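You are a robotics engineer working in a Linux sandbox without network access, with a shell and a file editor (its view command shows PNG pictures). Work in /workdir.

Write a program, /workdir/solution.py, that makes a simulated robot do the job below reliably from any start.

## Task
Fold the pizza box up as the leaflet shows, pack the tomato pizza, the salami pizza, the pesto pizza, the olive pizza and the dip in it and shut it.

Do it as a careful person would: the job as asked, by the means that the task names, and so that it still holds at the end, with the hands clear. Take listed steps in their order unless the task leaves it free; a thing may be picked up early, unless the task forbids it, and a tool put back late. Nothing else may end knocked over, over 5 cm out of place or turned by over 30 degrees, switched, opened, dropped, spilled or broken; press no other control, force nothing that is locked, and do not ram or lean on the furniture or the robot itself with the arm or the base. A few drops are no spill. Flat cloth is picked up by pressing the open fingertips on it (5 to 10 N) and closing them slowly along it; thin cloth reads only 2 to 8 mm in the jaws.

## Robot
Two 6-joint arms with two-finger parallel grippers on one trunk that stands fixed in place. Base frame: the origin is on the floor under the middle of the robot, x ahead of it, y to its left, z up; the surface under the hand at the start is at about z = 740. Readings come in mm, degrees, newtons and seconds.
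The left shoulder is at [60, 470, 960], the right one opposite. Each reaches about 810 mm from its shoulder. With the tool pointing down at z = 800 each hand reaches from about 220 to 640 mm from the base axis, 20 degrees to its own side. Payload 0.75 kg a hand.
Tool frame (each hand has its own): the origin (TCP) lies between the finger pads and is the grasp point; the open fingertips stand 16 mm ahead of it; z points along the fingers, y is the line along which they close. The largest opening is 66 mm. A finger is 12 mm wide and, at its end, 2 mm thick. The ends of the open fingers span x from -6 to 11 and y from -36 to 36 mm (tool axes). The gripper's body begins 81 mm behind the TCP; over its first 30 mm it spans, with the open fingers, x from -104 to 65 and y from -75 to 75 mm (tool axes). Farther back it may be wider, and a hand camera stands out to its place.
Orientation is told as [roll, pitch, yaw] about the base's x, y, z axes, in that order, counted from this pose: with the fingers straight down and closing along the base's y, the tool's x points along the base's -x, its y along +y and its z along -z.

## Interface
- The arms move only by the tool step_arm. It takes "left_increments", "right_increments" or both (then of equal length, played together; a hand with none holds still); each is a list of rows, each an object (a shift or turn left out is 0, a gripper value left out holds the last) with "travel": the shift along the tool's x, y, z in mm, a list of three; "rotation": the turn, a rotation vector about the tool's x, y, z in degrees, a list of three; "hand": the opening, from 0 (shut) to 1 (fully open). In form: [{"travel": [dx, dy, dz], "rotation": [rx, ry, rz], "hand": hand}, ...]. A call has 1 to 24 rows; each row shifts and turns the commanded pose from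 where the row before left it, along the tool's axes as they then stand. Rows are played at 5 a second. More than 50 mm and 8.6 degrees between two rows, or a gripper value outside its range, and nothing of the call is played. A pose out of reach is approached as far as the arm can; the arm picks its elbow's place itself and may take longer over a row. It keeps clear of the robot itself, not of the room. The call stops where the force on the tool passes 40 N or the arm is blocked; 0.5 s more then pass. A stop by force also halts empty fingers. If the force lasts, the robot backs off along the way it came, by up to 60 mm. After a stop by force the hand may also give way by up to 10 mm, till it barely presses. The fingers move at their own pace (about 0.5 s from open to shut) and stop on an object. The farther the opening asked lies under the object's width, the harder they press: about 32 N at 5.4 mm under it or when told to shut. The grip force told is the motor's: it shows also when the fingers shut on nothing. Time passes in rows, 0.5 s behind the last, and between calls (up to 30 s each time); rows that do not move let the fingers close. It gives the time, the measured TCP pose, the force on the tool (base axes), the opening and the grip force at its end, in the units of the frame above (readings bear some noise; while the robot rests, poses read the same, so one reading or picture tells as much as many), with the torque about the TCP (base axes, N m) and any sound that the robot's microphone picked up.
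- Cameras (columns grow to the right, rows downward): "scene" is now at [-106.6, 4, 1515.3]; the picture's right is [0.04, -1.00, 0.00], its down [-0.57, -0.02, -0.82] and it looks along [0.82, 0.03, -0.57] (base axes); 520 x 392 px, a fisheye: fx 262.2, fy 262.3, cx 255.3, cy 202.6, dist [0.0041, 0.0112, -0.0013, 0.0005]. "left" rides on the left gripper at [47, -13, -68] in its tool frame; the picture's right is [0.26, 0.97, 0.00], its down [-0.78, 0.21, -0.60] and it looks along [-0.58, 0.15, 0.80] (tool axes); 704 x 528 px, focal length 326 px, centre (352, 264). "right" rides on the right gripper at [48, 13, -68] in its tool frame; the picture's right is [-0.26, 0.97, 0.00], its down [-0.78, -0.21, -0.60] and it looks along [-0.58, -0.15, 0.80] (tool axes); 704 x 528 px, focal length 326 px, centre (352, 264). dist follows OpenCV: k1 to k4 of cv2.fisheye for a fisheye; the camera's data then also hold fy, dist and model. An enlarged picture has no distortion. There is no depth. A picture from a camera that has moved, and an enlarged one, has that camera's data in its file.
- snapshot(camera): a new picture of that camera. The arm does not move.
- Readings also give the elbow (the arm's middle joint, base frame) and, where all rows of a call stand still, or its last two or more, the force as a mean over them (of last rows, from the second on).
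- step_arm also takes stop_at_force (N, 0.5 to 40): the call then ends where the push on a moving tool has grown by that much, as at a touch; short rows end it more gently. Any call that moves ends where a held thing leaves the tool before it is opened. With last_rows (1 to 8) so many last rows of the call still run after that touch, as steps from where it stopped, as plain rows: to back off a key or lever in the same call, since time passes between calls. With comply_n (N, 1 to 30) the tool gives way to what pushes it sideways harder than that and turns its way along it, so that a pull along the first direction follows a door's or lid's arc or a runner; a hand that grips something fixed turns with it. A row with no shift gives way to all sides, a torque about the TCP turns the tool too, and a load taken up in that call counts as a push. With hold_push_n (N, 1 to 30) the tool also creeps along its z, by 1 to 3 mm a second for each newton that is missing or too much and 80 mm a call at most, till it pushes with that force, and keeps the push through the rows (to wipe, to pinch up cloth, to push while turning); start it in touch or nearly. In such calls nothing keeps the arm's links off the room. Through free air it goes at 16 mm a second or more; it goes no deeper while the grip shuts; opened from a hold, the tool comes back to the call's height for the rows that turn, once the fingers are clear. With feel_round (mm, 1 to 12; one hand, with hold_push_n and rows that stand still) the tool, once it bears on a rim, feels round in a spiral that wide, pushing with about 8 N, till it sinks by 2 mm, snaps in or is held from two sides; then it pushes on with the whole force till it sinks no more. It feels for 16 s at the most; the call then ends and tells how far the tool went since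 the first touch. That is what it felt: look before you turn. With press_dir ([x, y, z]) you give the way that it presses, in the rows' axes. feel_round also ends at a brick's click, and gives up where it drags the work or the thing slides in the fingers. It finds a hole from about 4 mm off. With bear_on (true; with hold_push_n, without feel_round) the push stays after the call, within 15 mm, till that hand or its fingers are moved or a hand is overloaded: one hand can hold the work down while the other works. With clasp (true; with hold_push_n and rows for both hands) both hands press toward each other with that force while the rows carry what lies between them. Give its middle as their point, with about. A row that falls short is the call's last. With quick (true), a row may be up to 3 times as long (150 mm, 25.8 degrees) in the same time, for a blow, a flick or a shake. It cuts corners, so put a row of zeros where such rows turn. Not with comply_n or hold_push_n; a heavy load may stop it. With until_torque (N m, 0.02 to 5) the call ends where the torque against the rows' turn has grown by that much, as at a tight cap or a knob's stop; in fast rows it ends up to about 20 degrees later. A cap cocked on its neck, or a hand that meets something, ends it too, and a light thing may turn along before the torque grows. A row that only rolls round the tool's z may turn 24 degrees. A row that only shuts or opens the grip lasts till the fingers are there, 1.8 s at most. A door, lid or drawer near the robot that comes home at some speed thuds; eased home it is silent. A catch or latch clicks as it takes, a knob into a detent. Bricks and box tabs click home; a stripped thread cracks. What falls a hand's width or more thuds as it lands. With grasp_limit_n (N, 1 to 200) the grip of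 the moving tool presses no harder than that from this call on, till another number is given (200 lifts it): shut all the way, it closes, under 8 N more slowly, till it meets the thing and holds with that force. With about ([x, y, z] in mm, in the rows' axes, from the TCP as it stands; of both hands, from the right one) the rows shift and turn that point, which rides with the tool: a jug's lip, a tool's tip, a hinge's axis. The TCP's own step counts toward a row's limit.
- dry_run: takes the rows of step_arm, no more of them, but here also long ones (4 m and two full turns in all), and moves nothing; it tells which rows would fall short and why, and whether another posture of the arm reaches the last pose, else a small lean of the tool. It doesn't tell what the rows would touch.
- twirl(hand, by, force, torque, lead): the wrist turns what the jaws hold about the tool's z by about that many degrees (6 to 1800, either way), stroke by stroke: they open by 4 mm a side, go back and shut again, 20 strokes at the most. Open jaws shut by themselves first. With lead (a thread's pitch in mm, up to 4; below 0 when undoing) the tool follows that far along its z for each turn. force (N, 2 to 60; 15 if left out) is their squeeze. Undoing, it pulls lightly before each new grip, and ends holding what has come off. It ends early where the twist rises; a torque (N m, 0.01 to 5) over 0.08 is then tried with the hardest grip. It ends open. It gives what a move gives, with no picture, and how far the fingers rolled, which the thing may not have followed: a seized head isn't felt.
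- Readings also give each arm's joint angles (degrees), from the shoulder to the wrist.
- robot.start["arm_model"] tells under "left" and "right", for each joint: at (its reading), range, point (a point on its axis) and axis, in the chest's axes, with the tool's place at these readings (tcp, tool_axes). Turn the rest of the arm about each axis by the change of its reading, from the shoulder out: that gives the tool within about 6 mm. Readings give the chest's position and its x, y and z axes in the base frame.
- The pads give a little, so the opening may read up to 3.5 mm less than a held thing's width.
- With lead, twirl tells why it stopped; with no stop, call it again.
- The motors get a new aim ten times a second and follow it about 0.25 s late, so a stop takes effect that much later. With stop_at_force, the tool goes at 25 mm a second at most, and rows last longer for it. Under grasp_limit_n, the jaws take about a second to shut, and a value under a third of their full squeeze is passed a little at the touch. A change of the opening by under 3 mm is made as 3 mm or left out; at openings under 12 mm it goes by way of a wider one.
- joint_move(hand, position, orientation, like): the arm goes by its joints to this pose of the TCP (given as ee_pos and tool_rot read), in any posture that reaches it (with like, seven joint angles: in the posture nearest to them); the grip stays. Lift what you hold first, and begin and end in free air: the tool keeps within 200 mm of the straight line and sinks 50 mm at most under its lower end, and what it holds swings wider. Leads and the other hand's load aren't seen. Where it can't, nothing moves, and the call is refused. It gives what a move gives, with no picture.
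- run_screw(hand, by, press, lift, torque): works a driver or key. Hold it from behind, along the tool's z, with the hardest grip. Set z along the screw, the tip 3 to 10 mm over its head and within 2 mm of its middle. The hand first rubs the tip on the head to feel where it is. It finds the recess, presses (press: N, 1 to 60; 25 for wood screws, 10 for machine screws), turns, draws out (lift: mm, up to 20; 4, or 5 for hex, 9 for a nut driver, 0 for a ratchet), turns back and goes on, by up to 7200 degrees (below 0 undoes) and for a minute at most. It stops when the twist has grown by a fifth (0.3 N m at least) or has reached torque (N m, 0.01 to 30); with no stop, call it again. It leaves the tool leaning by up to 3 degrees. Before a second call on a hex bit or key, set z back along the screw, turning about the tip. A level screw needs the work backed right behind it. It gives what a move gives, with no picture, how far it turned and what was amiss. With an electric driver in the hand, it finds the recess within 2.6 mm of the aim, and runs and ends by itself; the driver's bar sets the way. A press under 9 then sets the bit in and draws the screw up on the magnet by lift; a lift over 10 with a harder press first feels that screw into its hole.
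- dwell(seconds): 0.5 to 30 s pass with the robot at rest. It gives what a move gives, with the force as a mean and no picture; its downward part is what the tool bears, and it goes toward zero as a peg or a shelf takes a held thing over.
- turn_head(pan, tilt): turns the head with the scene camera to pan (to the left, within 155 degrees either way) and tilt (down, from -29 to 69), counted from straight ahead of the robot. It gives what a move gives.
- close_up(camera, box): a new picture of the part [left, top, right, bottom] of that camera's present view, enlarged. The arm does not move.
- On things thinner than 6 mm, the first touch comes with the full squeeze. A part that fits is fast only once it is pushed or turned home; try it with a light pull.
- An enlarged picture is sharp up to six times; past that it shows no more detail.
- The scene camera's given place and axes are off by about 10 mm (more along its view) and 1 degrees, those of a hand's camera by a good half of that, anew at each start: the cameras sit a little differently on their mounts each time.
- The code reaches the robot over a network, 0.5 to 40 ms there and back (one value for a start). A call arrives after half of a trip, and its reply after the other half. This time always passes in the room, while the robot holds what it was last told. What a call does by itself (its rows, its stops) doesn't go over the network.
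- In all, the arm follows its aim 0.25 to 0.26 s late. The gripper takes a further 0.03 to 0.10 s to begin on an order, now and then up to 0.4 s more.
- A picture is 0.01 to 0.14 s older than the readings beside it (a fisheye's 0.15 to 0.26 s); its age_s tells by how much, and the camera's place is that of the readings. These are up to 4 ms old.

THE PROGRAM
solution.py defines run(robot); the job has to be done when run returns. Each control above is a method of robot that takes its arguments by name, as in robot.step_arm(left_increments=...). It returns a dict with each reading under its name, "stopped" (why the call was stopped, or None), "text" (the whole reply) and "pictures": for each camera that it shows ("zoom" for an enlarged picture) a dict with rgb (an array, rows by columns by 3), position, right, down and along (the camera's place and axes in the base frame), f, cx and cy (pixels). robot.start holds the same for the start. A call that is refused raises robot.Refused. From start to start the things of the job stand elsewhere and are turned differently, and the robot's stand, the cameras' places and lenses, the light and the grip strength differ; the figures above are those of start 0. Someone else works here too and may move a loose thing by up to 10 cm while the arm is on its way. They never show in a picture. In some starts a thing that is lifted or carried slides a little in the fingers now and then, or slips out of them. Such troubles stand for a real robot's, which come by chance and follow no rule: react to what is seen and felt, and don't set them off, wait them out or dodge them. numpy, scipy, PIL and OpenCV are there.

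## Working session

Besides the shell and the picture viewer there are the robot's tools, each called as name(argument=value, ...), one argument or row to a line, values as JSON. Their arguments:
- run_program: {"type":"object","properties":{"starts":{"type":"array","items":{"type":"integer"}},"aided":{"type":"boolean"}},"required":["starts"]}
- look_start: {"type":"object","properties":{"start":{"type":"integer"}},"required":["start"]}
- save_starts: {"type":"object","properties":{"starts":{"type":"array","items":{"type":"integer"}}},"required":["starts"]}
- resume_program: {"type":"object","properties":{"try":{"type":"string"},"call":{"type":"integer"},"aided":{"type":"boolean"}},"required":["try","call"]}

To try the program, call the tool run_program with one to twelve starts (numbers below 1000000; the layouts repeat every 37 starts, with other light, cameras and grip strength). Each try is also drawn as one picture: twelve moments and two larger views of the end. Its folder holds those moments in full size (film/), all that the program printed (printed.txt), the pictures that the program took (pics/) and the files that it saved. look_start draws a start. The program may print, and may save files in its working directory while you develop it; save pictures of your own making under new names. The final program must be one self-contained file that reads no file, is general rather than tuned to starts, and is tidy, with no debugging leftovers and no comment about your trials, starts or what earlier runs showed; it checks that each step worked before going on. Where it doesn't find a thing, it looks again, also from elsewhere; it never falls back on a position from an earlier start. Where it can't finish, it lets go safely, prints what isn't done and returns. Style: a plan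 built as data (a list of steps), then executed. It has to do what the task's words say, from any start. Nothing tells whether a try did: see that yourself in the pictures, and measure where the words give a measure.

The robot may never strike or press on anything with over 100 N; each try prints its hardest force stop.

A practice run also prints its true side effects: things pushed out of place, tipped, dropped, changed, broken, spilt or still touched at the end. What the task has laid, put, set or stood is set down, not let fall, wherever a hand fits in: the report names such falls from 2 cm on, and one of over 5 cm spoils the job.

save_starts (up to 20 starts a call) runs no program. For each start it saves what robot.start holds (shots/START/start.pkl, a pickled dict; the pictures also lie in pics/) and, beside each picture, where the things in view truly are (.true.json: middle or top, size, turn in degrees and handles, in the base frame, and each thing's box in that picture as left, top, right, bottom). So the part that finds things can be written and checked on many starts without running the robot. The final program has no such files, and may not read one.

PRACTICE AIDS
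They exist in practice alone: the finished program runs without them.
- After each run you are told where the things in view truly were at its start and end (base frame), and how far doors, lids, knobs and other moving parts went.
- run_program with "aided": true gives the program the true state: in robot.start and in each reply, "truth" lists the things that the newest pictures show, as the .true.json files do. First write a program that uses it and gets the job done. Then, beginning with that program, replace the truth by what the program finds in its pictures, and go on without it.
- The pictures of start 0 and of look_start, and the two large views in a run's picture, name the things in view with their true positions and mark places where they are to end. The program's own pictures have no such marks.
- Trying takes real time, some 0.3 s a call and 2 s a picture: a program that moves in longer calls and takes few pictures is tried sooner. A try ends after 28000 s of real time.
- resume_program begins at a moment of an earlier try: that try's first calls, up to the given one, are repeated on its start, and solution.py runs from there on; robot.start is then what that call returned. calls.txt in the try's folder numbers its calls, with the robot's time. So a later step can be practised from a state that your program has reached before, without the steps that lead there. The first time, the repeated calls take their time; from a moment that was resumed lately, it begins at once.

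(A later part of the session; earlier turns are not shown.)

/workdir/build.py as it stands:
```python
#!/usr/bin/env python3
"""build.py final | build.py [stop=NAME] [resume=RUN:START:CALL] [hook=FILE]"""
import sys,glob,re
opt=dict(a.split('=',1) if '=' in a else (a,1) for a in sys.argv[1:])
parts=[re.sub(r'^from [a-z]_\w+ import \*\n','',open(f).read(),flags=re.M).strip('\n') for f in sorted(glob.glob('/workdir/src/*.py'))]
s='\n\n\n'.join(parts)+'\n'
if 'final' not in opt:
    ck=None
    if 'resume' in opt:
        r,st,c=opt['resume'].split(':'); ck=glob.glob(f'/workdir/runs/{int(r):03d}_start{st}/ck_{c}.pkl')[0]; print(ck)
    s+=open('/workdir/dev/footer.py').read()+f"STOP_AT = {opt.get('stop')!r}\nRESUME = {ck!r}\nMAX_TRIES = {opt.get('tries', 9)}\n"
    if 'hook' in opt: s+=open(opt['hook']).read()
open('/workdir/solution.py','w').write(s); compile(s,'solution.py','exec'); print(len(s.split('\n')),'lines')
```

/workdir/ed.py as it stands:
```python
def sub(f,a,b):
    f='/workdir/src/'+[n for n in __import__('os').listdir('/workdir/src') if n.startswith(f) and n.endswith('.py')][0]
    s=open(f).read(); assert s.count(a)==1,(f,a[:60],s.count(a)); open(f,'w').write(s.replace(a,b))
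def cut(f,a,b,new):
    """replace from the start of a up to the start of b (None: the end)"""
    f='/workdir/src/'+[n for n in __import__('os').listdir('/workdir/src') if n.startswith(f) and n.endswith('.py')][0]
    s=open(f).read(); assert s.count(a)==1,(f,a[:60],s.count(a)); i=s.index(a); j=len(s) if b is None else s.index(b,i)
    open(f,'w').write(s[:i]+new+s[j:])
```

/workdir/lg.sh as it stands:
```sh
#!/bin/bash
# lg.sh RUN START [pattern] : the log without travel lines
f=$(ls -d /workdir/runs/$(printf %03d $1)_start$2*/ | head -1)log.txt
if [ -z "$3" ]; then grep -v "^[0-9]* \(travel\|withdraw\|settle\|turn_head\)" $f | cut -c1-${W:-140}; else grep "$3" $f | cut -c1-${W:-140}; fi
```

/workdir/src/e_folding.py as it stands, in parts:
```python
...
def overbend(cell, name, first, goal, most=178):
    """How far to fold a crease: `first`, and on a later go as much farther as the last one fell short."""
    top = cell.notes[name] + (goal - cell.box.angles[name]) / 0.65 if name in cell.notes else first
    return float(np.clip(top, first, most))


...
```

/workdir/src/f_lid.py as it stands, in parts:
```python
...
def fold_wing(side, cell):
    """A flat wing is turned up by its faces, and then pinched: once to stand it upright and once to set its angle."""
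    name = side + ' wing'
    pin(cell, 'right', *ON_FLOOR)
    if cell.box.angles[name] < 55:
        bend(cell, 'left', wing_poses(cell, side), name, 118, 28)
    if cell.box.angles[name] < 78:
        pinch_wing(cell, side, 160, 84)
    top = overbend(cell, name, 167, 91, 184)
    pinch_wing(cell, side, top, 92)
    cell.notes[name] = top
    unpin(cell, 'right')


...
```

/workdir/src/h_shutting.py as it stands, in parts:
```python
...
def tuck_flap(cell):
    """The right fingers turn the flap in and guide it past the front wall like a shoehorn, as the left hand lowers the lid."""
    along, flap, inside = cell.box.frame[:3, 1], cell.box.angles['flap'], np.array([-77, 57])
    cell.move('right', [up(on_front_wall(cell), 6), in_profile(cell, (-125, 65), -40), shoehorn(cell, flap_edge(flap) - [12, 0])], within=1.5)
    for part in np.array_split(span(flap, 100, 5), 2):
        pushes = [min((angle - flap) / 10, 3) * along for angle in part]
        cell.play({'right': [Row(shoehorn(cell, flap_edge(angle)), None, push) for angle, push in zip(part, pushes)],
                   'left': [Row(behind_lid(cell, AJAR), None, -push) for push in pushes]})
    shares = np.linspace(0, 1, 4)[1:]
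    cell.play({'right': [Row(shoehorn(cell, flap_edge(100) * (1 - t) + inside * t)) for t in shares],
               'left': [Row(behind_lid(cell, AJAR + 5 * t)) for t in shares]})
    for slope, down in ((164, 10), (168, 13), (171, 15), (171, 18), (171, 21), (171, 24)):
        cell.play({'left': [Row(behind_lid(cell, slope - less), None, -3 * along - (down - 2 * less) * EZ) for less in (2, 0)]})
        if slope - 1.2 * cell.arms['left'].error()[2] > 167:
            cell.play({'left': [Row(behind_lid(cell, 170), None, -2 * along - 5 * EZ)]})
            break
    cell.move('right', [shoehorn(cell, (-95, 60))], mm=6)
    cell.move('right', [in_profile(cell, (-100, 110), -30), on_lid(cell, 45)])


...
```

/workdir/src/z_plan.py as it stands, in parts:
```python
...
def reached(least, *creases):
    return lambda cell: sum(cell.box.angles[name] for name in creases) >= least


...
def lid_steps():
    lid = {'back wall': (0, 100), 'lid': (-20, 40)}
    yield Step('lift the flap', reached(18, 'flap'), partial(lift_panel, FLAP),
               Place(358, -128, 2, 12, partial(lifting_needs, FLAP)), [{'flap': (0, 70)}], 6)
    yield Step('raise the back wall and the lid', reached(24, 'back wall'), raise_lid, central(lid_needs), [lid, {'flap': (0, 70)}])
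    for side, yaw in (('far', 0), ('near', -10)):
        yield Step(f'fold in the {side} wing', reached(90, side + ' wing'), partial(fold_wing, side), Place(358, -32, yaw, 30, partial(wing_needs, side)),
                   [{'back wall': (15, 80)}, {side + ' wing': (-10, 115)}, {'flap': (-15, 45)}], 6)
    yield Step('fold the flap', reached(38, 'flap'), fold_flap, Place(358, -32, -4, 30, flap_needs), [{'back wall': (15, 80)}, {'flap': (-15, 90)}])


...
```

View /workdir/runs/098_start0/film.png

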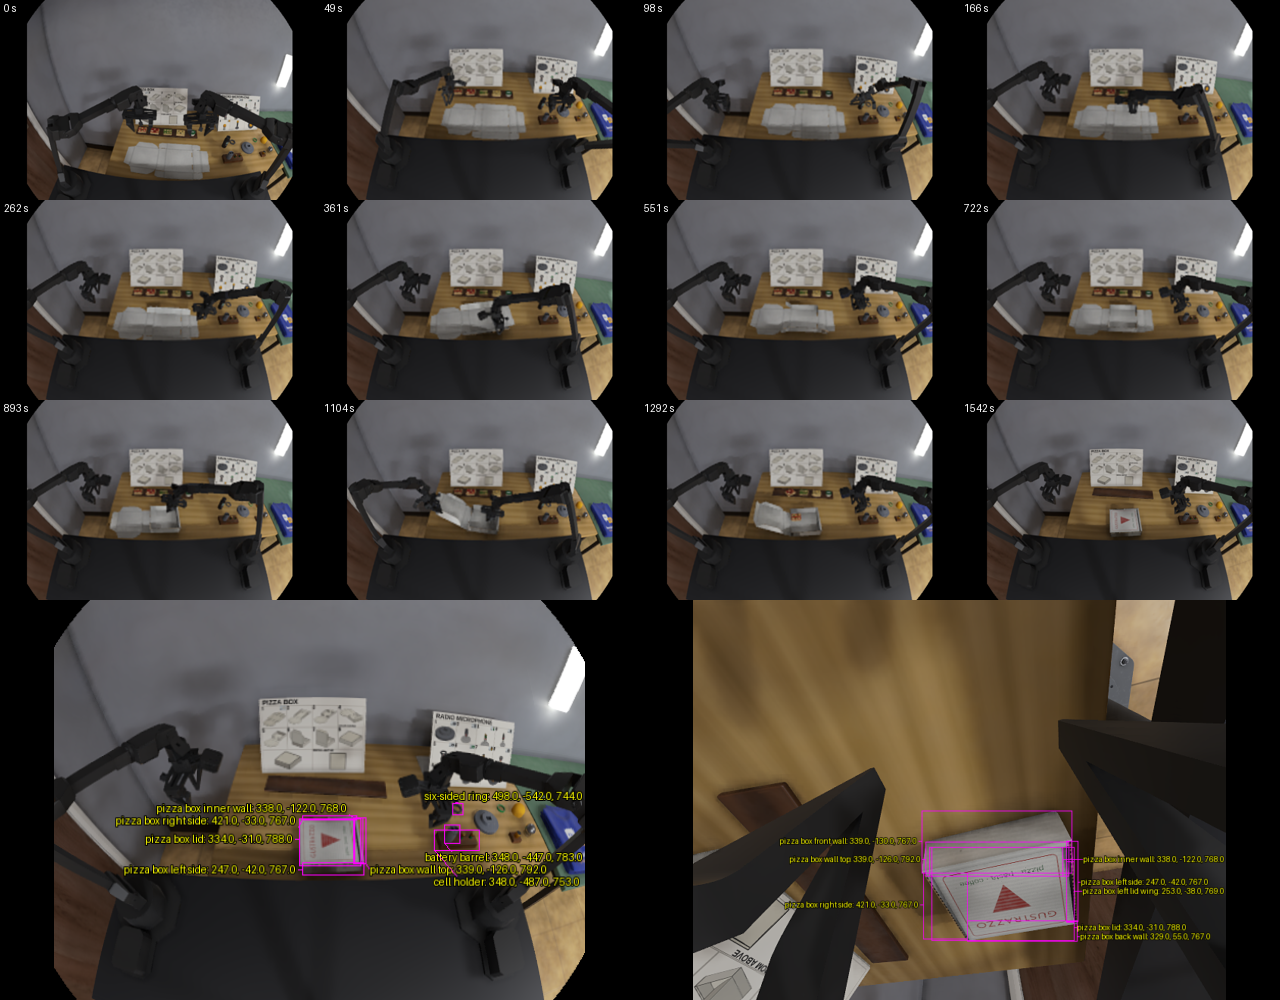

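```bash
cd /workdir; python3 - <<'EOF'
from ed import *
sub('h',"np.array([-77, 57])","np.array([-79, 57])")
sub('f',"overbend(cell, name, 167, 91, 184)","overbend(cell, name, 167, 85, 184)")
sub('z',"reached(90, side + ' wing')","reached(87, side + ' wing')")
EOF
W=150 ./lg.sh 98 4 | sed -n '/^281 ==== ATTEMPT/,/^306/p' | cut -c1-150; ./build.py
```

```text
281 ==== ATTEMPT square the near side fs=88 ffe=-16 fbe=-16 ns=67 box346,-36,742,3,0
284 LOOK [348.2 -33.3 740. ] 3.1 d[2.2 2.7] 0.1 m414/0 rms0.33 ns=63.3(67)
285 come_down r:e[-1.4 -0.7 -0.8] F[0. 1. 1.] w65.9 g0.0  
289 come_down r:e[-1.2  0.  -0.7] F[-1. -2. 18.] w65.6 g0.0 box346,-36,741,3,0 
290 stroke r:e[-2.9 -0.2  0. ] F[-3. -5. 22.] w57.8 g0.0 ns=69 
291 stroke r:e[-3.1 -0.2 -0. ] F[-5. -4. 23.] w52.7 g0.1 ns=92 
292 stroke r:e[-3.  -0.5  0.9] F[-6. -6. 26.] w41.3 g0.1 ns=115 
293 stroke r:e[-3.9 -1.   0.8] F[-6. -7. 29.] w24.0 g0.1 fw=-0 ns=136 nfe=-5 nbe=-5 box345,-36,741,3,0 
294 stroke r:e[-4.  -1.   0.6] F[2. 2. 0.] w19.2 g14.9 ns=145 nfe=-23 nbe=-23 box346,-36,742,3,0 stopped in row 3 (right hand): the force on the tool 
295 back_out r:e[-1.4 -0.4 -2.8] F[ 3.  5. -3.] w33.5 g2.3 bw=-20 ns=124 nfe=-5 nbe=-5 box349,-37,792,3,1 
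306 LOOK [355.8 -36.2 740. ] 4.5 d[1.8 2.8] 0.5 m1026/0 rms0.38 ns=77.6(78) nfe=-5.2(-5) nbe=-4.9(-5)
2269 lines
```

run_program(
  starts=[5,6,7,8,9,10,11,12],
  aided=true,
)

```text
start 5: the program ran to its end; ended at 1408 s after 862 calls; force stops 0; side effects: none; picture: runs/099_start5/film.png
truly, at the start (base frame, mm): pizza box middle [291.0, -103.0, 741.0], turned -3.0 degrees; tomato pizza middle [563.0, 164.0, 759.0], turned -88.0 degrees; pizza box inside top [291.0, -102.0, 743.0], turned -3.0 degrees; salami pizza middle [560.0, 66.0, 759.0], turned -93.0 degrees; pesto pizza middle [558.0, -32.0, 759.0], turned -89.0 degrees; olive pizza middle [556.0, -130.0, 759.0], turned -94.0 degrees; dip middle [553.0, -221.0, 763.0], turned -91.0 degrees; pizza box lid middle [304.0, 124.0, 741.0], turned to 0.0 degrees (shut 90.0, open 0.0); pizza box right lid wing middle [405.0, 122.0, 741.0], turned to 0.0 degrees (shut 90.0, open 0.0); pizza box back wall middle [298.0, 13.0, 741.0], turned to -0.0 degrees (shut 90.0, open 0.0); pizza box right back ear middle [409.0, 6.0, 741.0], turned to 0.0 degrees (shut 90.0, open 0.0); pizza box front wall middle [284.0, -220.0, 741.0], turned to -0.0 degrees (shut 90.0, open 0.0); pizza box lid flap middle [310.0, 231.0, 741.0], turned to 0.0 degrees (shut 90.0, open 0.0); pizza box right side middle [403.0, -110.0, 741.0], turned to 0.0 degrees (shut 90.0, open 0.0); pizza box wall top middle [283.0, -248.0, 741.0], turned to -0.0 degrees (shut 90.0, open 0.0); pizza box right front ear middle [396.0, -227.0, 741.0], turned to -0.0 degrees (shut 90.0, open 0.0)
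truly, at the end (base frame, mm): pizza box middle [337.0, -34.0, 741.0], turned 4.0 degrees; pizza box wall top middle [343.0, -122.0, 792.0], turned to 82.0 degrees (shut 90.0, open 0.0); battery barrel middle [298.0, -497.0, 783.0], turned -90.0 degrees; pizza box front wall middle [343.0, -125.0, 767.0], turned to 89.5 degrees (shut 90.0, open 0.0); pizza box left front ear middle [285.0, -126.0, 767.0], turned to 89.6 degrees (shut 90.0, open 0.0); pizza box inner wall middle [342.0, -118.0, 768.0], turned to 97.1 degrees (shut 90.0, open 0.0); microphone handle middle [418.0, -507.0, 792.0], turned -90.0 degrees; pizza box lid flap middle [342.0, -114.0, 764.0], turned to 85.2 degrees (shut 90.0, open 0.0); cell holder middle [298.0, -537.0, 753.0], turned -90.0 degrees; pizza box lid middle [336.0, -27.0, 788.0], turned to 94.6 degrees (shut 90.0, open 0.0); slim battery middle [298.0, -589.0, 769.0], turned 180.0 degrees; pizza box left side middle [250.0, -40.0, 767.0], turned to 89.6 degrees (shut 90.0, open 0.0); pizza box left lid wing middle [255.0, -35.0, 769.0], turned to 89.4 degrees (shut 90.0, open 0.0); pizza box right side middle [423.0, -28.0, 767.0], turned to 89.7 degrees (shut 90.0, open 0.0); pizza box right lid wing middle [417.0, -24.0, 769.0], turned to 94.2 degrees (shut 90.0, open 0.0); six-sided ring middle [448.0, -592.0, 744.0], turned -90.0 degrees
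truly, parts that move: pizza box lid turns from 90 (shut) to 0 (open) degrees: 0 at the start, -1.1 to 94.6 on the way, 94.6 at the end; pizza box right lid wing turns from 90 (shut) to 0 (open) degrees: 0 at the start, 0 to 168.8 on the way, 94.2 at the end; pizza box back wall turns from 90 (shut) to 0 (open) degrees: -0 at the start, -0 to 90.5 on the way, 87.6 at the end; pizza box right back ear turns from 90 (shut) to 0 (open) degrees: 0 at the start, -37.5 to 152.8 on the way, 89.4 at the end; pizza box front wall turns from 90 (shut) to 0 (open) degrees: -0 at the start, -0.1 to 90.6 on the way, 89.5 at the end; pizza box lid flap turns from 90 (shut) to 0 (open) degrees: 0 at the start, 0 to 98.4 on the way, 85.2 at the end; pizza box right side turns from 90 (shut) to 0 (open) degrees: 0 at the start, 0 to 148.9 on the way, 89.7 at the end; pizza box wall top turns from 90 (shut) to 0 (open) degrees: -0 at the start, -0.1 to 82.2 on the way, 82 at the end
calls 862 first not done: None

start 6: the program ran to its end; ended at 485 s after 344 calls; force stops 2, the hardest at 40 N; side effects: supper box is still touched; picture: runs/099_start6/film.png
truly, at the start (base frame, mm): pizza box middle [316.0, -44.0, 741.0], turned 19.0 degrees; tomato pizza middle [569.0, 228.0, 759.0], turned -92.0 degrees; pizza box inside top [315.0, -42.0, 743.0], turned 19.0 degrees; salami pizza middle [560.0, 130.0, 759.0], turned -97.0 degrees; pesto pizza middle [551.0, 32.0, 759.0], turned -93.0 degrees; olive pizza middle [542.0, -65.0, 759.0], turned -98.0 degrees; dip middle [534.0, -156.0, 763.0], turned -95.0 degrees; pizza box right back ear middle [382.0, 103.0, 741.0], turned to 0.0 degrees (shut 90.0, open 0.0); pizza box right lid wing middle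 [335.0, 208.0, 741.0], turned to 0.0 degrees (shut 90.0, open 0.0); pizza box back wall middle [277.0, 66.0, 741.0], turned to -0.0 degrees (shut 90.0, open 0.0); pizza box lid middle [240.0, 171.0, 741.0], turned to 0.0 degrees (shut 90.0, open 0.0); pizza box right side middle [421.0, -7.0, 741.0], turned to 0.0 degrees (shut 90.0, open 0.0); pizza box front wall middle [355.0, -154.0, 741.0], turned to -0.0 degrees (shut 90.0, open 0.0); pizza box lid flap middle [204.0, 272.0, 741.0], turned to 0.0 degrees (shut 90.0, open 0.0); pizza box wall top middle [364.0, -181.0, 741.0], turned to -0.0 degrees (shut 90.0, open 0.0); pizza box inner wall middle [373.0, -207.0, 741.0], turned to 0.0 degrees (shut 90.0, open 0.0)
truly, at the end (base frame, mm): pizza box middle [275.0, -281.0, 952.0], turned 0.0 degrees; tomato pizza middle [569.0, 228.0, 759.0], turned -91.0 degrees; pizza box inside top [277.0, -279.0, 953.0], turned 0.0 degrees; salami pizza middle [562.0, 130.0, 759.0], turned -96.0 degrees; pesto pizza middle [555.0, 32.0, 759.0], turned -92.0 degrees; olive pizza middle [547.0, -65.0, 759.0], turned -97.0 degrees; dip middle [540.0, -156.0, 763.0], turned -94.0 degrees; pizza box right side middle [336.0, -282.0, 884.0], turned to 87.8 degrees (shut 90.0, open 0.0); pizza box right front ear middle [336.0, -398.0, 874.0], turned to -19.1 degrees (shut 90.0, open 0.0); pizza box front wall middle [272.0, -398.0, 950.0], turned to 0.4 degrees (shut 90.0, open 0.0); pizza box wall top middle [271.0, -426.0, 950.0], turned to -0.0 degrees (shut 90.0, open 0.0); pizza box right back ear middle [344.0, -167.0, 877.0], turned to -19.0 degrees (shut 90.0, open 0.0); pizza box left side middle [252.0, -282.0, 1050.0], turned to 61.7 degrees (shut 90.0, open 0.0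); pizza box back wall middle [279.0, -164.0, 953.0], turned to -1.6 degrees (shut 90.0, open 0.0); pizza box inner wall middle [270.0, -454.0, 950.0], turned to 0.0 degrees (shut 90.0, open 0.0); pizza box left front ear middle [248.0, -399.0, 1048.0], turned to 0.4 degrees (shut 90.0, open 0.0)
truly, parts that move: pizza box right back ear turns from 90 (shut) to 0 (open) degrees: 0 at the start, -41.8 to 0 on the way, -19 at the end; pizza box right lid wing turns from 90 (shut) to 0 (open) degrees: 0 at the start, 0 to 0.1 on the way, 0.1 at the end; pizza box back wall turns from 90 (shut) to 0 (open) degrees: -0 at the start, -1.9 to 0.1 on the way, -1.6 at the end; pizza box lid turns from 90 (shut) to 0 (open) degrees: 0 at the start, 0 to 0.1 on the way, 0 at the end; pizza box right side turns from 90 (shut) to 0 (open) degrees: 0 at the start, 0 to 150.1 on the way, 87.8 at the end; pizza box front wall turns from 90 (shut) to 0 (open) degrees: -0 at the start, -0 to 0.6 on the way, 0.4 at the end; pizza box lid flap turns from 90 (shut) to 0 (open) degrees: 0 at the start, 0 to 0.1 on the way, 0.1 at the end; pizza box wall top turns from 90 (shut) to 0 (open) degrees: -0 at the start, -0.1 to 0.1 on the way, -0 at the end
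raise the near side: stopped in row 3 (right hand): the force on the tool passed its limit at 40 N (the readings are from after the stop); the commanded pose is now the measured one
square the far side: stopped in row 2 (right hand): the force on the tool passed its limit at 40 N (the readings are from after the stop); the commanded pose is now the measured one
square the far side: the box is not to be seen
calls 344 first not done: square the far side

start 7: the program ran to its end; ended at 1520 s after 904 calls; force stops 0; side effects: none; picture: runs/099_start7/film.png
truly, at the start (base frame, mm): pizza box middle [297.0, -101.0, 741.0], turned 14.0 degrees; tomato pizza middle [524.0, 266.0, 759.0], turned -84.0 degrees; pizza box inside top [296.0, -100.0, 743.0], turned 14.0 degrees; salami pizza middle [530.0, 168.0, 759.0], turned -89.0 degrees; pesto pizza middle [535.0, 70.0, 759.0], turned -85.0 degrees; olive pizza middle [540.0, -27.0, 759.0], turned -90.0 degrees; dip middle [544.0, -118.0, 763.0], turned -87.0 degrees; pizza box right side middle [405.0, -74.0, 741.0], turned to 0.0 degrees (shut 90.0, open 0.0); pizza box right front ear middle [433.0, -188.0, 741.0], turned to -0.0 degrees (shut 90.0, open 0.0); pizza box right lid wing middle [339.0, 148.0, 741.0], turned to 0.0 degrees (shut 90.0, open 0.0); pizza box front wall middle [325.0, -215.0, 741.0], turned to -0.0 degrees (shut 90.0, open 0.0); pizza box wall top middle [332.0, -242.0, 741.0], turned to -0.0 degrees (shut 90.0, open 0.0); pizza box inner wall middle [339.0, -269.0, 741.0], turned to 0.0 degrees (shut 90.0, open 0.0); pizza box lid flap middle [215.0, 224.0, 741.0], turned to 0.0 degrees (shut 90.0, open 0.0); pizza box lid middle [241.0, 120.0, 741.0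], turned to 0.0 degrees (shut 90.0, open 0.0); pizza box right back ear middle [376.0, 39.0, 741.0], turned to 0.0 degrees (shut 90.0, open 0.0)
truly, at the end (base frame, mm): pizza box middle [335.0, -39.0, 741.0], turned 3.0 degrees; battery barrel middle [298.0, -447.0, 783.0], turned -90.0 degrees; microphone handle middle [418.0, -457.0, 792.0], turned -90.0 degrees; pizza box wall top middle [340.0, -127.0, 792.0], turned to 84.1 degrees (shut 90.0, open 0.0); pizza box front wall middle [340.0, -130.0, 767.0], turned to 89.5 degrees (shut 90.0, open 0.0); slim battery middle [298.0, -499.0, 769.0], turned -180.0 degrees; pizza box left front ear middle [283.0, -130.0, 767.0], turned to 89.6 degrees (shut 90.0, open 0.0); pizza box inner wall middle [340.0, -123.0, 768.0], turned to 95.0 degrees (shut 90.0, open 0.0); cell holder middle [298.0, -487.0, 753.0], turned -90.0 degrees; pizza box lid flap middle [339.0, -119.0, 764.0], turned to 85.2 degrees (shut 90.0, open 0.0); slim battery middle [298.0, -539.0, 769.0], turned -180.0 degrees; pizza box lid middle [334.0, -32.0, 788.0], turned to 94.5 degrees (shut 90.0, open 0.0); six-sided ring middle [448.0, -542.0, 744.0], turned -90.0 degrees; pizza box left side middle [248.0, -43.0, 767.0], turned to 90.0 degrees (shut 90.0, open 0.0); pizza box left lid wing middle [254.0, -39.0, 769.0], turned to 92.9 degrees (shut 90.0, open 0.0); pizza box right side middle [421.0, -34.0, 767.0], turned to 89.7 degrees (shut 90.0, open 0.0)
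truly, parts that move: pizza box right side turns from 90 (shut) to 0 (open) degrees: 0 at the start, 0 to 152.2 on the way, 89.7 at the end; pizza box right front ear turns from 90 (shut) to 0 (open) degrees: -0 at the start, -50 to 152.4 on the way, 89.6 at the end; pizza box right lid wing turns from 90 (shut) to 0 (open) degrees: 0 at the start, -0.2 to 164 on the way, 95.4 at the end; pizza box front wall turns from 90 (shut) to 0 (open) degrees: -0 at the start, -0.1 to 90.6 on the way, 89.5 at the end; pizza box wall top turns from 90 (shut) to 0 (open) degrees: -0 at the start, -0.1 to 84.6 on the way, 84.1 at the end; pizza box inner wall turns from 90 (shut) to 0 (open) degrees: 0 at the start, 0 to 125.4 on the way, 95 at the end; pizza box lid flap turns from 90 (shut) to 0 (open) degrees: 0 at the start, 0 to 99.6 on the way, 85.2 at the end; pizza box lid turns from 90 (shut) to 0 (open) degrees: 0 at the start, -1.7 to 94.6 on the way, 94.5 at the end
calls 904 first not done: None

start 8: the program ran to its end; ended at 1661 s after 1023 calls; force stops 5, the hardest at 44 N; side effects: none; picture: runs/099_start8/film.png
truly, at the start (base frame, mm): pizza box middle [348.0, -74.0, 741.0], turned -21.0 degrees; tomato pizza middle [605.0, 129.0, 759.0], turned -95.0 degrees; pizza box inside top [348.0, -73.0, 743.0], turned -21.0 degrees; salami pizza middle [592.0, 32.0, 759.0], turned -100.0 degrees; pesto pizza middle [579.0, -65.0, 759.0], turned -96.0 degrees; olive pizza middle [566.0, -162.0, 759.0], turned -101.0 degrees; dip middle [554.0, -252.0, 763.0], turned -98.0 degrees; pizza box lid middle [429.0, 139.0, 741.0], turned to 0.0 degrees (shut 90.0, open 0.0); pizza box left lid wing middle [335.0, 178.0, 741.0],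 turned to 0.0 degrees (shut 90.0, open 0.0); pizza box back wall middle [389.0, 35.0, 741.0], turned to -0.0 degrees (shut 90.0, open 0.0); pizza box left back ear middle [285.0, 74.0, 741.0], turned to 0.0 degrees (shut 90.0, open 0.0); pizza box lid flap middle [467.0, 239.0, 741.0], turned to 0.0 degrees (shut 90.0, open 0.0); pizza box right lid wing middle [525.0, 106.0, 741.0], turned to 0.0 degrees (shut 90.0, open 0.0); microphone handle middle [468.0, -457.0, 792.0], turned -90.0 degrees; pizza box right front ear middle [410.0, -224.0, 741.0], turned to -0.0 degrees (shut 90.0, open 0.0); battery barrel middle [348.0, -447.0, 783.0], turned -90.0 degrees
truly, at the end (base frame, mm): battery barrel middle [348.0, -447.0, 783.0], turned -90.0 degrees; pizza box wall top middle [352.0, -144.0, 791.0], turned to 93.7 degrees (shut 90.0, open 0.0); pizza box front wall middle [352.0, -148.0, 767.0], turned to 89.5 degrees (shut 90.0, open 0.0); pizza box inner wall middle [352.0, -141.0, 766.0], turned to 85.6 degrees (shut 90.0, open 0.0); microphone handle middle [468.0, -457.0, 792.0], turned -90.0 degrees; pizza box lid flap middle [352.0, -136.0, 764.0], turned to 85.0 degrees (shut 90.0, open 0.0); cell holder middle [348.0, -487.0, 753.0], turned -90.0 degrees; slim battery middle [348.0, -539.0, 769.0], turned 180.0 degrees; pizza box lid middle [350.0, -49.0, 788.0], turned to 94.6 degrees (shut 90.0, open 0.0); pizza box left side middle [263.0, -58.0, 767.0], turned to 89.7 degrees (shut 90.0, open 0.0); pizza box left lid wing middle [268.0, -53.0, 769.0], turned to 90.8 degrees (shut 90.0, open 0.0); pizza box right side middle [436.0, -54.0, 767.0], turned to 89.8 degrees (shut 90.0, open 0.0); six-sided ring middle [498.0, -542.0, 744.0], turned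 -90.0 degrees; pizza box back wall middle [347.0, 37.0, 767.0], turned to 87.6 degrees (shut 90.0, open 0.0); microphone dock middle [428.0, -657.0, 755.0], turned -90.0 degrees; serving board middle [593.0, -62.0, 745.0], turned -99.0 degrees
truly, parts that move: pizza box lid turns from 90 (shut) to 0 (open) degrees: 0 at the start, -1.1 to 94.6 on the way, 94.6 at the end; pizza box left lid wing turns from 90 (shut) to 0 (open) degrees: 0 at the start, 0 to 153.6 on the way, 90.8 at the end; pizza box back wall turns from 90 (shut) to 0 (open) degrees: -0 at the start, -0.2 to 90.6 on the way, 87.6 at the end; pizza box left back ear turns from 90 (shut) to 0 (open) degrees: 0 at the start, -37.9 to 151.6 on the way, 89.4 at the end; pizza box lid flap turns from 90 (shut) to 0 (open) degrees: 0 at the start, 0 to 99.1 on the way, 85 at the end; pizza box right lid wing turns from 90 (shut) to 0 (open) degrees: 0 at the start, 0 to 169.2 on the way, 87.9 at the end; pizza box right front ear turns from 90 (shut) to 0 (open) degrees: -0 at the start, -60.7 to 151.6 on the way, 89.6 at the end; pizza box inner wall turns from 90 (shut) to 0 (open) degrees: 0 at the start, 0 to 108 on the way, 85.6 at the end
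raise the far side: stopped in row 3 (right hand): the force on the tool passed its limit at 40 N (the readings are from after the stop); the commanded pose is now the measured one
raise the near side: stopped in row 2 (right hand): the force on the tool passed its limit at 40 N (the readings are from after the stop); the commanded pose is now the measured one
shut the box: stopped in row 13 (right hand): the force on the tool passed its limit at 43 N (the readings are from after the stop); the commanded pose is now the measured one
shut the box: stopped in row 13 (right hand): the force on the tool passed its limit at 43 N (the readings are from after the stop); the commanded pose is now the measured one
shut the box: stopped in row 2 (left hand): the force on the tool passed its limit at 44 N (the readings are from after the stop); the commanded pose is now the measured one
calls 1023 first not done: None

start 9: the program ran to its end; ended at 1316 s after 777 calls; force stops 1, the hardest at 40 N; side effects: none; picture: runs/099_start9/film.png
truly, at the start (base frame, mm): pizza box middle [320.0, -123.0, 741.0], turned 12.0 degrees; tomato pizza middle [567.0, 25.0, 759.0], turned -87.0 degrees; pizza box inside top [320.0, -121.0, 743.0], turned 12.0 degrees; salami pizza middle [567.0, -73.0, 759.0], turned -92.0 degrees; pesto pizza middle [568.0, -171.0, 759.0], turned -88.0 degrees; olive pizza middle [568.0, -269.0, 759.0], turned -93.0 degrees; dip middle [569.0, -360.0, 763.0], turned -90.0 degrees; pizza box right back ear middle [404.0, 15.0, 741.0], turned to 0.0 degrees (shut 90.0, open 0.0); pizza box back wall middle [295.0, -9.0, 741.0], turned to -0.0 degrees (shut 90.0, open 0.0); pizza box right lid wing middle [370.0, 125.0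, 741.0], turned to 0.0 degrees (shut 90.0, open 0.0); pizza box lid middle [271.0, 100.0, 741.0], turned to -0.0 degrees (shut 90.0, open 0.0); pizza box inner wall middle [357.0, -292.0, 741.0], turned to -0.0 degrees (shut 90.0, open 0.0); pizza box right side middle [429.0, -99.0, 741.0], turned to 0.0 degrees (shut 90.0, open 0.0); pizza box wall top middle [351.0, -265.0, 741.0], turned to -0.0 degrees (shut 90.0, open 0.0); pizza box front wall middle [345.0, -237.0, 741.0], turned to -0.0 degrees (shut 90.0, open 0.0); pizza box left front ear middle [236.0, -261.0, 741.0], turned to -0.0 degrees (shut 90.0, open 0.0)
truly, at the end (base frame, mm): pizza box middle [335.0, -38.0, 741.0], turned 2.0 degrees; tomato pizza middle [567.0, 25.0, 759.0], turned -87.0 degrees; pizza box inside top [335.0, -36.0, 743.0], turned 2.0 degrees; salami pizza middle [567.0, -73.0, 759.0], turned -92.0 degrees; pesto pizza middle [568.0, -171.0, 759.0], turned -88.0 degrees; olive pizza middle [568.0, -269.0, 759.0], turned -93.0 degrees; dip middle [569.0, -360.0, 763.0], turned -90.0 degrees; pizza box lid flap middle [325.0, 241.0, 888.0], turned to 47.9 degrees (shut 90.0, open 0.0); pizza box wall top middle [339.0, -126.0, 792.0], turned to 82.7 degrees (shut 90.0, open 0.0); pizza box lid middle [328.0, 167.0, 819.0], turned to -0.6 degrees (shut 90.0, open 0.0); pizza box front wall middle [339.0, -129.0, 767.0], turned to 89.5 degrees (shut 90.0, open 0.0); pizza box right lid wing middle [410.0, 161.0, 837.0], turned to 90.8 degrees (shut 90.0, open 0.0); pizza box inner wall middle [339.0, -122.0, 768.0], turned to 96.4 degrees (shut 90.0, open 0.0); pizza box left lid wing middle [246.0, 155.0, 837.0], turned to 90.1 degrees (shut 90.0, open 0.0); battery barrel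 middle [348.0, -597.0, 783.0], turned -90.0 degrees; pizza box left side middle [249.0, -41.0, 767.0], turned to 90.1 degrees (shut 90.0, open 0.0)
truly, parts that move: pizza box right back ear turns from 90 (shut) to 0 (open) degrees: 0 at the start, -46.3 to 152.7 on the way, 89.6 at the end; pizza box back wall turns from 90 (shut) to 0 (open) degrees: -0 at the start, -0.3 to 90.3 on the way, 34.9 at the end; pizza box right lid wing turns from 90 (shut) to 0 (open) degrees: 0 at the start, -0.1 to 158 on the way, 90.8 at the end; pizza box lid turns from 90 (shut) to 0 (open) degrees: -0 at the start, -1 to 0.2 on the way, -0.6 at the end; pizza box inner wall turns from 90 (shut) to 0 (open) degrees: -0 at the start, -0 to 132.2 on the way, 96.4 at the end; pizza box right side turns from 90 (shut) to 0 (open) degrees: 0 at the start, 0 to 151.2 on the way, 89.2 at the end; pizza box wall top turns from 90 (shut) to 0 (open) degrees: -0 at the start, -0.1 to 82.8 on the way, 82.7 at the end; pizza box front wall turns from 90 (shut) to 0 (open) degrees: -0 at the start, -0.1 to 90.6 on the way, 89.5 at the end
square the far side: stopped in row 3 (right hand): the force on the tool passed its limit at 40 N (the readings are from after the stop); the commanded pose is now the measured one
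calls 777 first not done: find the food

start 10: the program ran to its end; ended at 1454 s after 870 calls; force stops 0; side effects: none; picture: runs/099_start10/film.png
truly, at the start (base frame, mm): pizza box middle [301.0, -15.0, 741.0], turned 29.0 degrees; tomato pizza middle [522.0, 266.0, 759.0], turned -82.0 degrees; pizza box inside top [301.0, -13.0, 743.0], turned 29.0 degrees; salami pizza middle [531.0, 169.0, 759.0], turned -87.0 degrees; pesto pizza middle [539.0, 71.0, 759.0], turned -83.0 degrees; olive pizza middle [547.0, -27.0, 759.0], turned -88.0 degrees; dip middle [555.0, -117.0, 763.0], turned -85.0 degrees; microphone capsule middle [298.0, -722.0, 763.0], turned 180.0 degrees; capsule holder middle [298.0, -722.0, 748.0], turned -90.0 degrees; microphone dock middle [378.0, -607.0, 755.0], turned -90.0 degrees; channel ring middle [448.0, -722.0, 744.0], turned 180.0 degrees; pizza box right back ear middle [343.0, 141.0, 741.0], turned to 0.0 degrees (shut 90.0, open 0.0); pizza box right lid wing middle [278.0, 237.0, 741.0], turned to 0.0 degrees (shut 90.0, open 0.0); pizza box back wall middle [245.0, 87.0, 741.0], turned to -0.0 degrees (shut 90.0, open 0.0); pizza box right side middle [399.0, 39.0, 741.0], turned to 0.0 degrees (shut 90.0, open 0.0); pizza box lid middle [191.0, 185.0, 741.0], turned to -0.0 degrees (shut 90.0, open 0.0)
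truly, at the end (base frame, mm): pizza box middle [335.0, -37.0, 741.0], turned 3.0 degrees; battery barrel middle [298.0, -397.0, 783.0], turned -90.0 degrees; microphone handle middle [418.0, -407.0, 792.0], turned -90.0 degrees; cell holder middle [298.0, -437.0, 753.0], turned -90.0 degrees; pizza box wall top middle [339.0, -125.0, 792.0], turned to 83.8 degrees (shut 90.0, open 0.0); pizza box front wall middle [339.0, -128.0, 767.0], turned to 89.5 degrees (shut 90.0, open 0.0); pizza box left front ear middle [282.0, -128.0, 766.0], turned to 89.6 degrees (shut 90.0, open 0.0); pizza box inner wall middle [339.0, -121.0, 768.0], turned to 95.5 degrees (shut 90.0, open 0.0); pizza box lid flap middle [339.0, -117.0, 764.0], turned to 85.1 degrees (shut 90.0, open 0.0); six-sided ring middle [448.0, -492.0, 744.0], turned -90.0 degrees; pizza box lid middle [334.0, -30.0, 788.0], turned to 94.5 degrees (shut 90.0, open 0.0); pizza box left side middle [248.0, -41.0, 767.0], turned to 90.1 degrees (shut 90.0, open 0.0); pizza box left lid wing middle [253.0, -36.0, 769.0], turned to 92.6 degrees (shut 90.0, open 0.0); pizza box right side middle [421.0, -32.0, 767.0], turned to 89.6 degrees (shut 90.0, open 0.0); pizza box right lid wing middle [414.0, -28.0, 769.0], turned to 96.4 degrees (shut 90.0, open 0.0); microphone dock middle [378.0, -607.0, 755.0], turned -90.0 degrees
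truly, parts that move: pizza box right back ear turns from 90 (shut) to 0 (open) degrees: 0 at the start, -39.2 to 152.7 on the way, 89.4 at the end; pizza box right lid wing turns from 90 (shut) to 0 (open) degrees: 0 at the start, -0.4 to 166 on the way, 96.4 at the end; pizza box back wall turns from 90 (shut) to 0 (open) degrees: -0 at the start, -0.1 to 90.5 on the way, 87.6 at the end; pizza box right side turns from 90 (shut) to 0 (open) degrees: 0 at the start, 0 to 149.4 on the way, 89.6 at the end; pizza box lid turns from 90 (shut) to 0 (open) degrees: -0 at the start, -0 to 94.6 on the way, 94.5 at the end; pizza box left front ear turns from 90 (shut) to 0 (open) degrees: -0 at the start, -40.2 to 152.5 on the way, 89.6 at the end; pizza box inner wall turns from 90 (shut) to 0 (open) degrees: -0 at the start, -0 to 130.2 on the way, 95.5 at the end; pizza box lid flap turns from 90 (shut) to 0 (open) degrees: 0 at the start, 0 to 100.6 on the way, 85.1 at the end
calls 870 first not done: None

start 11: the program ran to its end; ended at 1424 s after 858 calls; force stops 0; side effects: none; picture: runs/099_start11/film.png
truly, at the start (base frame, mm): pizza box middle [289.0, 62.0, 741.0], turned -27.0 degrees; tomato pizza middle [563.0, -284.0, 759.0], turned 95.0 degrees; pizza box inside top [290.0, 64.0, 743.0], turned -27.0 degrees; salami pizza middle [559.0, -186.0, 759.0], turned 90.0 degrees; pesto pizza middle [555.0, -88.0, 759.0], turned 94.0 degrees; olive pizza middle [552.0, 10.0, 759.0], turned 89.0 degrees; dip middle [548.0, 101.0, 763.0], turned 92.0 degrees; microphone capsule middle [298.0, -722.0, 763.0], turned 180.0 degrees; capsule holder middle [298.0, -722.0, 748.0], turned -90.0 degrees; microphone dock middle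 [378.0, -607.0, 755.0], turned -90.0 degrees; pizza box back wall middle [342.0, 167.0, 741.0], turned to -0.0 degrees (shut 90.0, open 0.0); channel ring middle [448.0, -722.0, 744.0], turned 180.0 degrees; pizza box right side middle [389.0, 12.0, 741.0], turned to 0.0 degrees (shut 90.0, open 0.0); pizza box right back ear middle [441.0, 116.0, 741.0], turned to 0.0 degrees (shut 90.0, open 0.0); pizza box left side middle [189.0, 113.0, 741.0], turned to 0.0 degrees (shut 90.0, open 0.0); pizza box left back ear middle [242.0, 216.0, 741.0], turned to 0.0 degrees (shut 90.0, open 0.0)
truly, at the end (base frame, mm): pizza box middle [340.0, -34.0, 741.0], turned 4.0 degrees; battery barrel middle [298.0, -397.0, 783.0], turned -90.0 degrees; microphone handle middle [418.0, -407.0, 792.0], turned -90.0 degrees; cell holder middle [298.0, -437.0, 753.0], turned -90.0 degrees; pizza box wall top middle [346.0, -123.0, 792.0], turned to 82.9 degrees (shut 90.0, open 0.0); pizza box front wall middle [347.0, -126.0, 767.0], turned to 89.5 degrees (shut 90.0, open 0.0); pizza box left front ear middle [289.0, -127.0, 767.0], turned to 89.6 degrees (shut 90.0, open 0.0); pizza box inner wall middle [346.0, -119.0, 768.0], turned to 96.2 degrees (shut 90.0, open 0.0); pizza box lid flap middle [346.0, -114.0, 764.0], turned to 85.2 degrees (shut 90.0, open 0.0); six-sided ring middle [448.0, -492.0, 744.0], turned -90.0 degrees; pizza box lid middle [340.0, -27.0, 788.0], turned to 94.6 degrees (shut 90.0, open 0.0); pizza box left side middle [254.0, -40.0, 767.0], turned to 89.6 degrees (shut 90.0, open 0.0); pizza box left lid wing middle [259.0, -36.0, 769.0], turned to 92.4 degrees (shut 90.0, open 0.0); pizza box right side middle [426.0, -28.0, 767.0], turned to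 89.6 degrees (shut 90.0, open 0.0); pizza box right lid wing middle [420.0, -24.0, 769.0], turned to 93.9 degrees (shut 90.0, open 0.0); microphone dock middle [378.0, -607.0, 755.0], turned -90.0 degrees
truly, parts that move: pizza box back wall turns from 90 (shut) to 0 (open) degrees: -0 at the start, -0.2 to 90.5 on the way, 87.6 at the end; pizza box right side turns from 90 (shut) to 0 (open) degrees: 0 at the start, 0 to 148.4 on the way, 89.6 at the end; pizza box right back ear turns from 90 (shut) to 0 (open) degrees: 0 at the start, -34.8 to 151.8 on the way, 89.5 at the end; pizza box left side turns from 90 (shut) to 0 (open) degrees: 0 at the start, 0 to 150.5 on the way, 89.6 at the end; pizza box left back ear turns from 90 (shut) to 0 (open) degrees: 0 at the start, -43.8 to 151.6 on the way, 89.5 at the end; pizza box left lid wing turns from 90 (shut) to 0 (open) degrees: 0 at the start, 0 to 155.7 on the way, 92.4 at the end; pizza box lid flap turns from 90 (shut) to 0 (open) degrees: 0 at the start, 0 to 102.1 on the way, 85.2 at the end; pizza box lid turns from 90 (shut) to 0 (open) degrees: 0 at the start, -1 to 94.6 on the way, 94.6 at the end
calls 858 first not done: None

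start 12: the program ran to its end; ended at 1370 s after 843 calls; force stops 0; side effects: none; picture: runs/099_start12/film.png
truly, at the start (base frame, mm): pizza box middle [314.0, -48.0, 741.0], turned 16.0 degrees; tomato pizza middle [555.0, -228.0, 759.0], turned 88.0 degrees; pizza box inside top [314.0, -47.0, 743.0], turned 16.0 degrees; salami pizza middle [563.0, -131.0, 759.0], turned 83.0 degrees; pesto pizza middle [571.0, -33.0, 759.0], turned 87.0 degrees; olive pizza middle [579.0, 65.0, 759.0], turned 82.0 degrees; dip middle [586.0, 155.0, 763.0], turned 85.0 degrees; pizza box right back ear middle [390.0, 94.0, 741.0], turned to 0.0 degrees (shut 90.0, open 0.0); microphone handle middle [418.0, -407.0, 792.0], turned -90.0 degrees; pizza box back wall middle [283.0, 64.0, 741.0], turned to -0.0 degrees (shut 90.0, open 0.0); pizza box inner wall middle [361.0, -215.0, 741.0], turned to 0.0 degrees (shut 90.0, open 0.0); pizza box wall top middle [353.0, -188.0, 741.0], turned to -0.0 degrees (shut 90.0, open 0.0); pizza box right lid wing middle [350.0, 202.0, 741.0], turned to 0.0 degrees (shut 90.0, open 0.0); pizza box lid middle [253.0, 171.0, 741.0], turned to 0.0 degrees (shut 90.0, open 0.0); pizza box front wall middle [346.0, -161.0, 741.0], turned to -0.0 degrees (shut 90.0, open 0.0); battery barrel middle [298.0, -397.0, 783.0], turned -90.0 degrees
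truly, at the end (base frame, mm): pizza box middle [338.0, -33.0, 741.0], turned 3.0 degrees; battery barrel middle [298.0, -397.0, 783.0], turned -90.0 degrees; microphone handle middle [418.0, -407.0, 792.0], turned -90.0 degrees; cell holder middle [298.0, -437.0, 753.0], turned -90.0 degrees; pizza box wall top middle [343.0, -121.0, 792.0], turned to 83.6 degrees (shut 90.0, open 0.0); pizza box front wall middle [343.0, -125.0, 767.0], turned to 89.5 degrees (shut 90.0, open 0.0); pizza box left front ear middle [286.0, -125.0, 767.0], turned to 89.6 degrees (shut 90.0, open 0.0); pizza box inner wall middle [343.0, -118.0, 768.0], turned to 95.7 degrees (shut 90.0, open 0.0); pizza box lid flap middle [343.0, -113.0, 764.0], turned to 85.0 degrees (shut 90.0, open 0.0); six-sided ring middle [448.0, -492.0, 744.0], turned -90.0 degrees; pizza box lid middle [337.0, -26.0, 788.0], turned to 94.6 degrees (shut 90.0, open 0.0); pizza box left side middle [252.0, -38.0, 767.0], turned to 90.0 degrees (shut 90.0, open 0.0); pizza box left lid wing middle [257.0, -33.0, 769.0], turned to 93.0 degrees (shut 90.0, open 0.0); pizza box right side middle [424.0, -28.0, 767.0], turned to 89.6 degrees (shut 90.0, open 0.0); pizza box right lid wing middle [420.0, -24.0, 769.0], turned to 87.9 degrees (shut 90.0, open 0.0); microphone dock middle [378.0, -607.0, 755.0], turned -90.0 degrees
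truly, parts that move: pizza box right back ear turns from 90 (shut) to 0 (open) degrees: 0 at the start, -50.7 to 152.7 on the way, 89.5 at the end; pizza box back wall turns from 90 (shut) to 0 (open) degrees: -0 at the start, -0 to 90.5 on the way, 87.6 at the end; pizza box inner wall turns from 90 (shut) to 0 (open) degrees: 0 at the start, 0 to 126.8 on the way, 95.7 at the end; pizza box wall top turns from 90 (shut) to 0 (open) degrees: -0 at the start, -0.1 to 85.1 on the way, 83.6 at the end; pizza box right lid wing turns from 90 (shut) to 0 (open) degrees: 0 at the start, 0 to 153.9 on the way, 87.9 at the end; pizza box lid turns from 90 (shut) to 0 (open) degrees: 0 at the start, -1.4 to 94.6 on the way, 94.6 at the end; pizza box front wall turns from 90 (shut) to 0 (open) degrees: -0 at the start, -0.1 to 90.5 on the way, 89.5 at the end; pizza box lid flap turns from 90 (shut) to 0 (open) degrees: 0 at the start, 0 to 94.3 on the way, 85 at the end
calls 843 first not done: None
```

```bash
cd /workdir; python3 fin.py 99
```

```text
== 099_start5 calls 862 first not done: None
   repeats: raise far side x4, raise near side x3, fold in far wing x2
   tom 45,50 z752 y0 t0 | sal -43,53 z752 y0 t0 | pes -44,-45 z752 y1 t0 | oli 44,-47 z752 y-1 t0 | dip 0,3 z756 y89 t0
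   ['862 END fw=90 wt=82 iw=97 bw=87 lid=95 flap=85 fs=90 ffe=90 fbe=89 fwg=94 ns=89 nfe=90 nbe=90 nwg=89 box337,-34,741,4,0']
== 099_start6 raise the near side: stopped in row 3 (right hand): the force on the tool passed its limit at 40 N (the readings are from after the stop); the commanded pose is now the measured one / square the far side: stopped in row 2 (right hand): the force on the tool passed its limit at 40 N (the readings are from after the stop); the commanded pose is now the measured one / square the far side: the box is not to be seen / calls 344 first not done: square the far side
   repeats: raise far side x5, raise near side x4
   ['344 END bw=-29 fs=88 ffe=-19 fbe=-19 ns=62 box275,-281,952,0,64']
== 099_start7 calls 904 first not done: None
   repeats: raise far side x4, raise near side x3, fold in far wing x2, fold in near wing x2
   tom 44,53 z752 y1 t0 | sal -45,52 z752 y0 t0 | pes 44,-42 z752 y0 t0 | oli -44,-45 z752 y1 t0 | dip -2,4 z756 y63 t0
   ['904 END fw=90 wt=84 iw=95 bw=87 lid=94 flap=85 fs=90 ffe=90 fbe=89 fwg=95 ns=90 nfe=90 nbe=90 nwg=93 box335,-39,741,3,0']
== 099_start8 raise the far side: stopped in row 3 (right hand): the force on the tool passed its limit at 40 N (the readings are from after the stop); the commanded pose is now the measured one / raise the near side: stopped in row 2 (right hand): the force on the tool passed its limit at 40 N (the readings are from after the stop); the commanded pose is now the measured one / shut the box: stopped in row 13 (right hand): the force on the tool passed its limit at 43 N (the readings are from after the stop); the commanded pose is now the measured one / shut the box: stopped in row 13 (right hand): the force on the tool passed its limit at 43 N (the readings are from after the stop);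 the commanded pose is 
   repeats: raise far side x5, raise near side x3, square far side x2, pack salami pizza x2, shut box x4
   tom 44,54 z752 y2 t0 | sal -46,52 z752 y1 t0 | pes -44,-45 z752 y1 t0 | oli 44,-44 z752 y0 t0 | dip -1,4 z756 y84 t0
   ['1023 END fw=90 wt=94 iw=86 bw=87 lid=95 flap=85 fs=90 ffe=90 fbe=89 fwg=88 ns=90 nfe=90 nbe=89 nwg=91 box350,-56,741,1,0']
== 099_start9 square the far side: stopped in row 3 (right hand): the force on the tool passed its limit at 40 N (the readings are from after the stop); the commanded pose is now the measured one / calls 777 first not done: find the food
   repeats: raise far side x4, raise near side x3, square far side x2, fold in far wing x2, find food x4
   ['777 END fw=90 wt=83 iw=96 bw=35 flap=48 fs=89 ffe=90 fbe=90 fwg=91 ns=90 nfe=90 nbe=89 nwg=90 box335,-38,741,2,0']
== 099_start10 calls 870 first not done: None
   repeats: raise far side x4, raise near side x3, fold in far wing x2
   tom 44,52 z752 y2 t0 | sal -45,52 z752 y1 t0 | pes 44,-44 z752 y2 t0 | oli -45,-44 z752 y1 t0 | dip -2,4 z756 y33 t0
   ['870 END fw=90 wt=84 iw=96 bw=87 lid=94 flap=85 fs=90 ffe=90 fbe=89 fwg=96 ns=90 nfe=90 nbe=90 nwg=93 box335,-37,741,3,0']
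== 099_start11 calls 858 first not done: None
   repeats: raise far side x3, raise near side x3, pack olive pizza x2
   tom -44,-47 z752 y1 t0 | sal 42,-44 z752 y0 t0 | pes -44,50 z752 y0 t0 | oli 44,52 z752 y0 t0 | dip 0,6 z756 y-61 t0
   ['858 END fw=90 wt=83 iw=96 bw=87 lid=95 flap=85 fs=90 ffe=90 fbe=90 fwg=94 ns=89 nfe=90 nbe=90 nwg=93 box340,-34,741,4,0']
== 099_start12 calls 843 first not done: None
   repeats: raise far side x4, raise near side x3, pack olive pizza x2
   tom -42,-46 z752 y1 t0 | sal 46,-44 z752 y0 t0 | pes -43,49 z752 y-1 t0 | oli 45,52 z752 y1 t0 | dip 1,4 z756 y83 t0
   ['843 END fw=90 wt=84 iw=96 bw=87 lid=95 flap=85 fs=90 ffe=90 fbe=90 fwg=88 ns=90 nfe=90 nbe=90 nwg=94 box338,-33,741,3,0']
```

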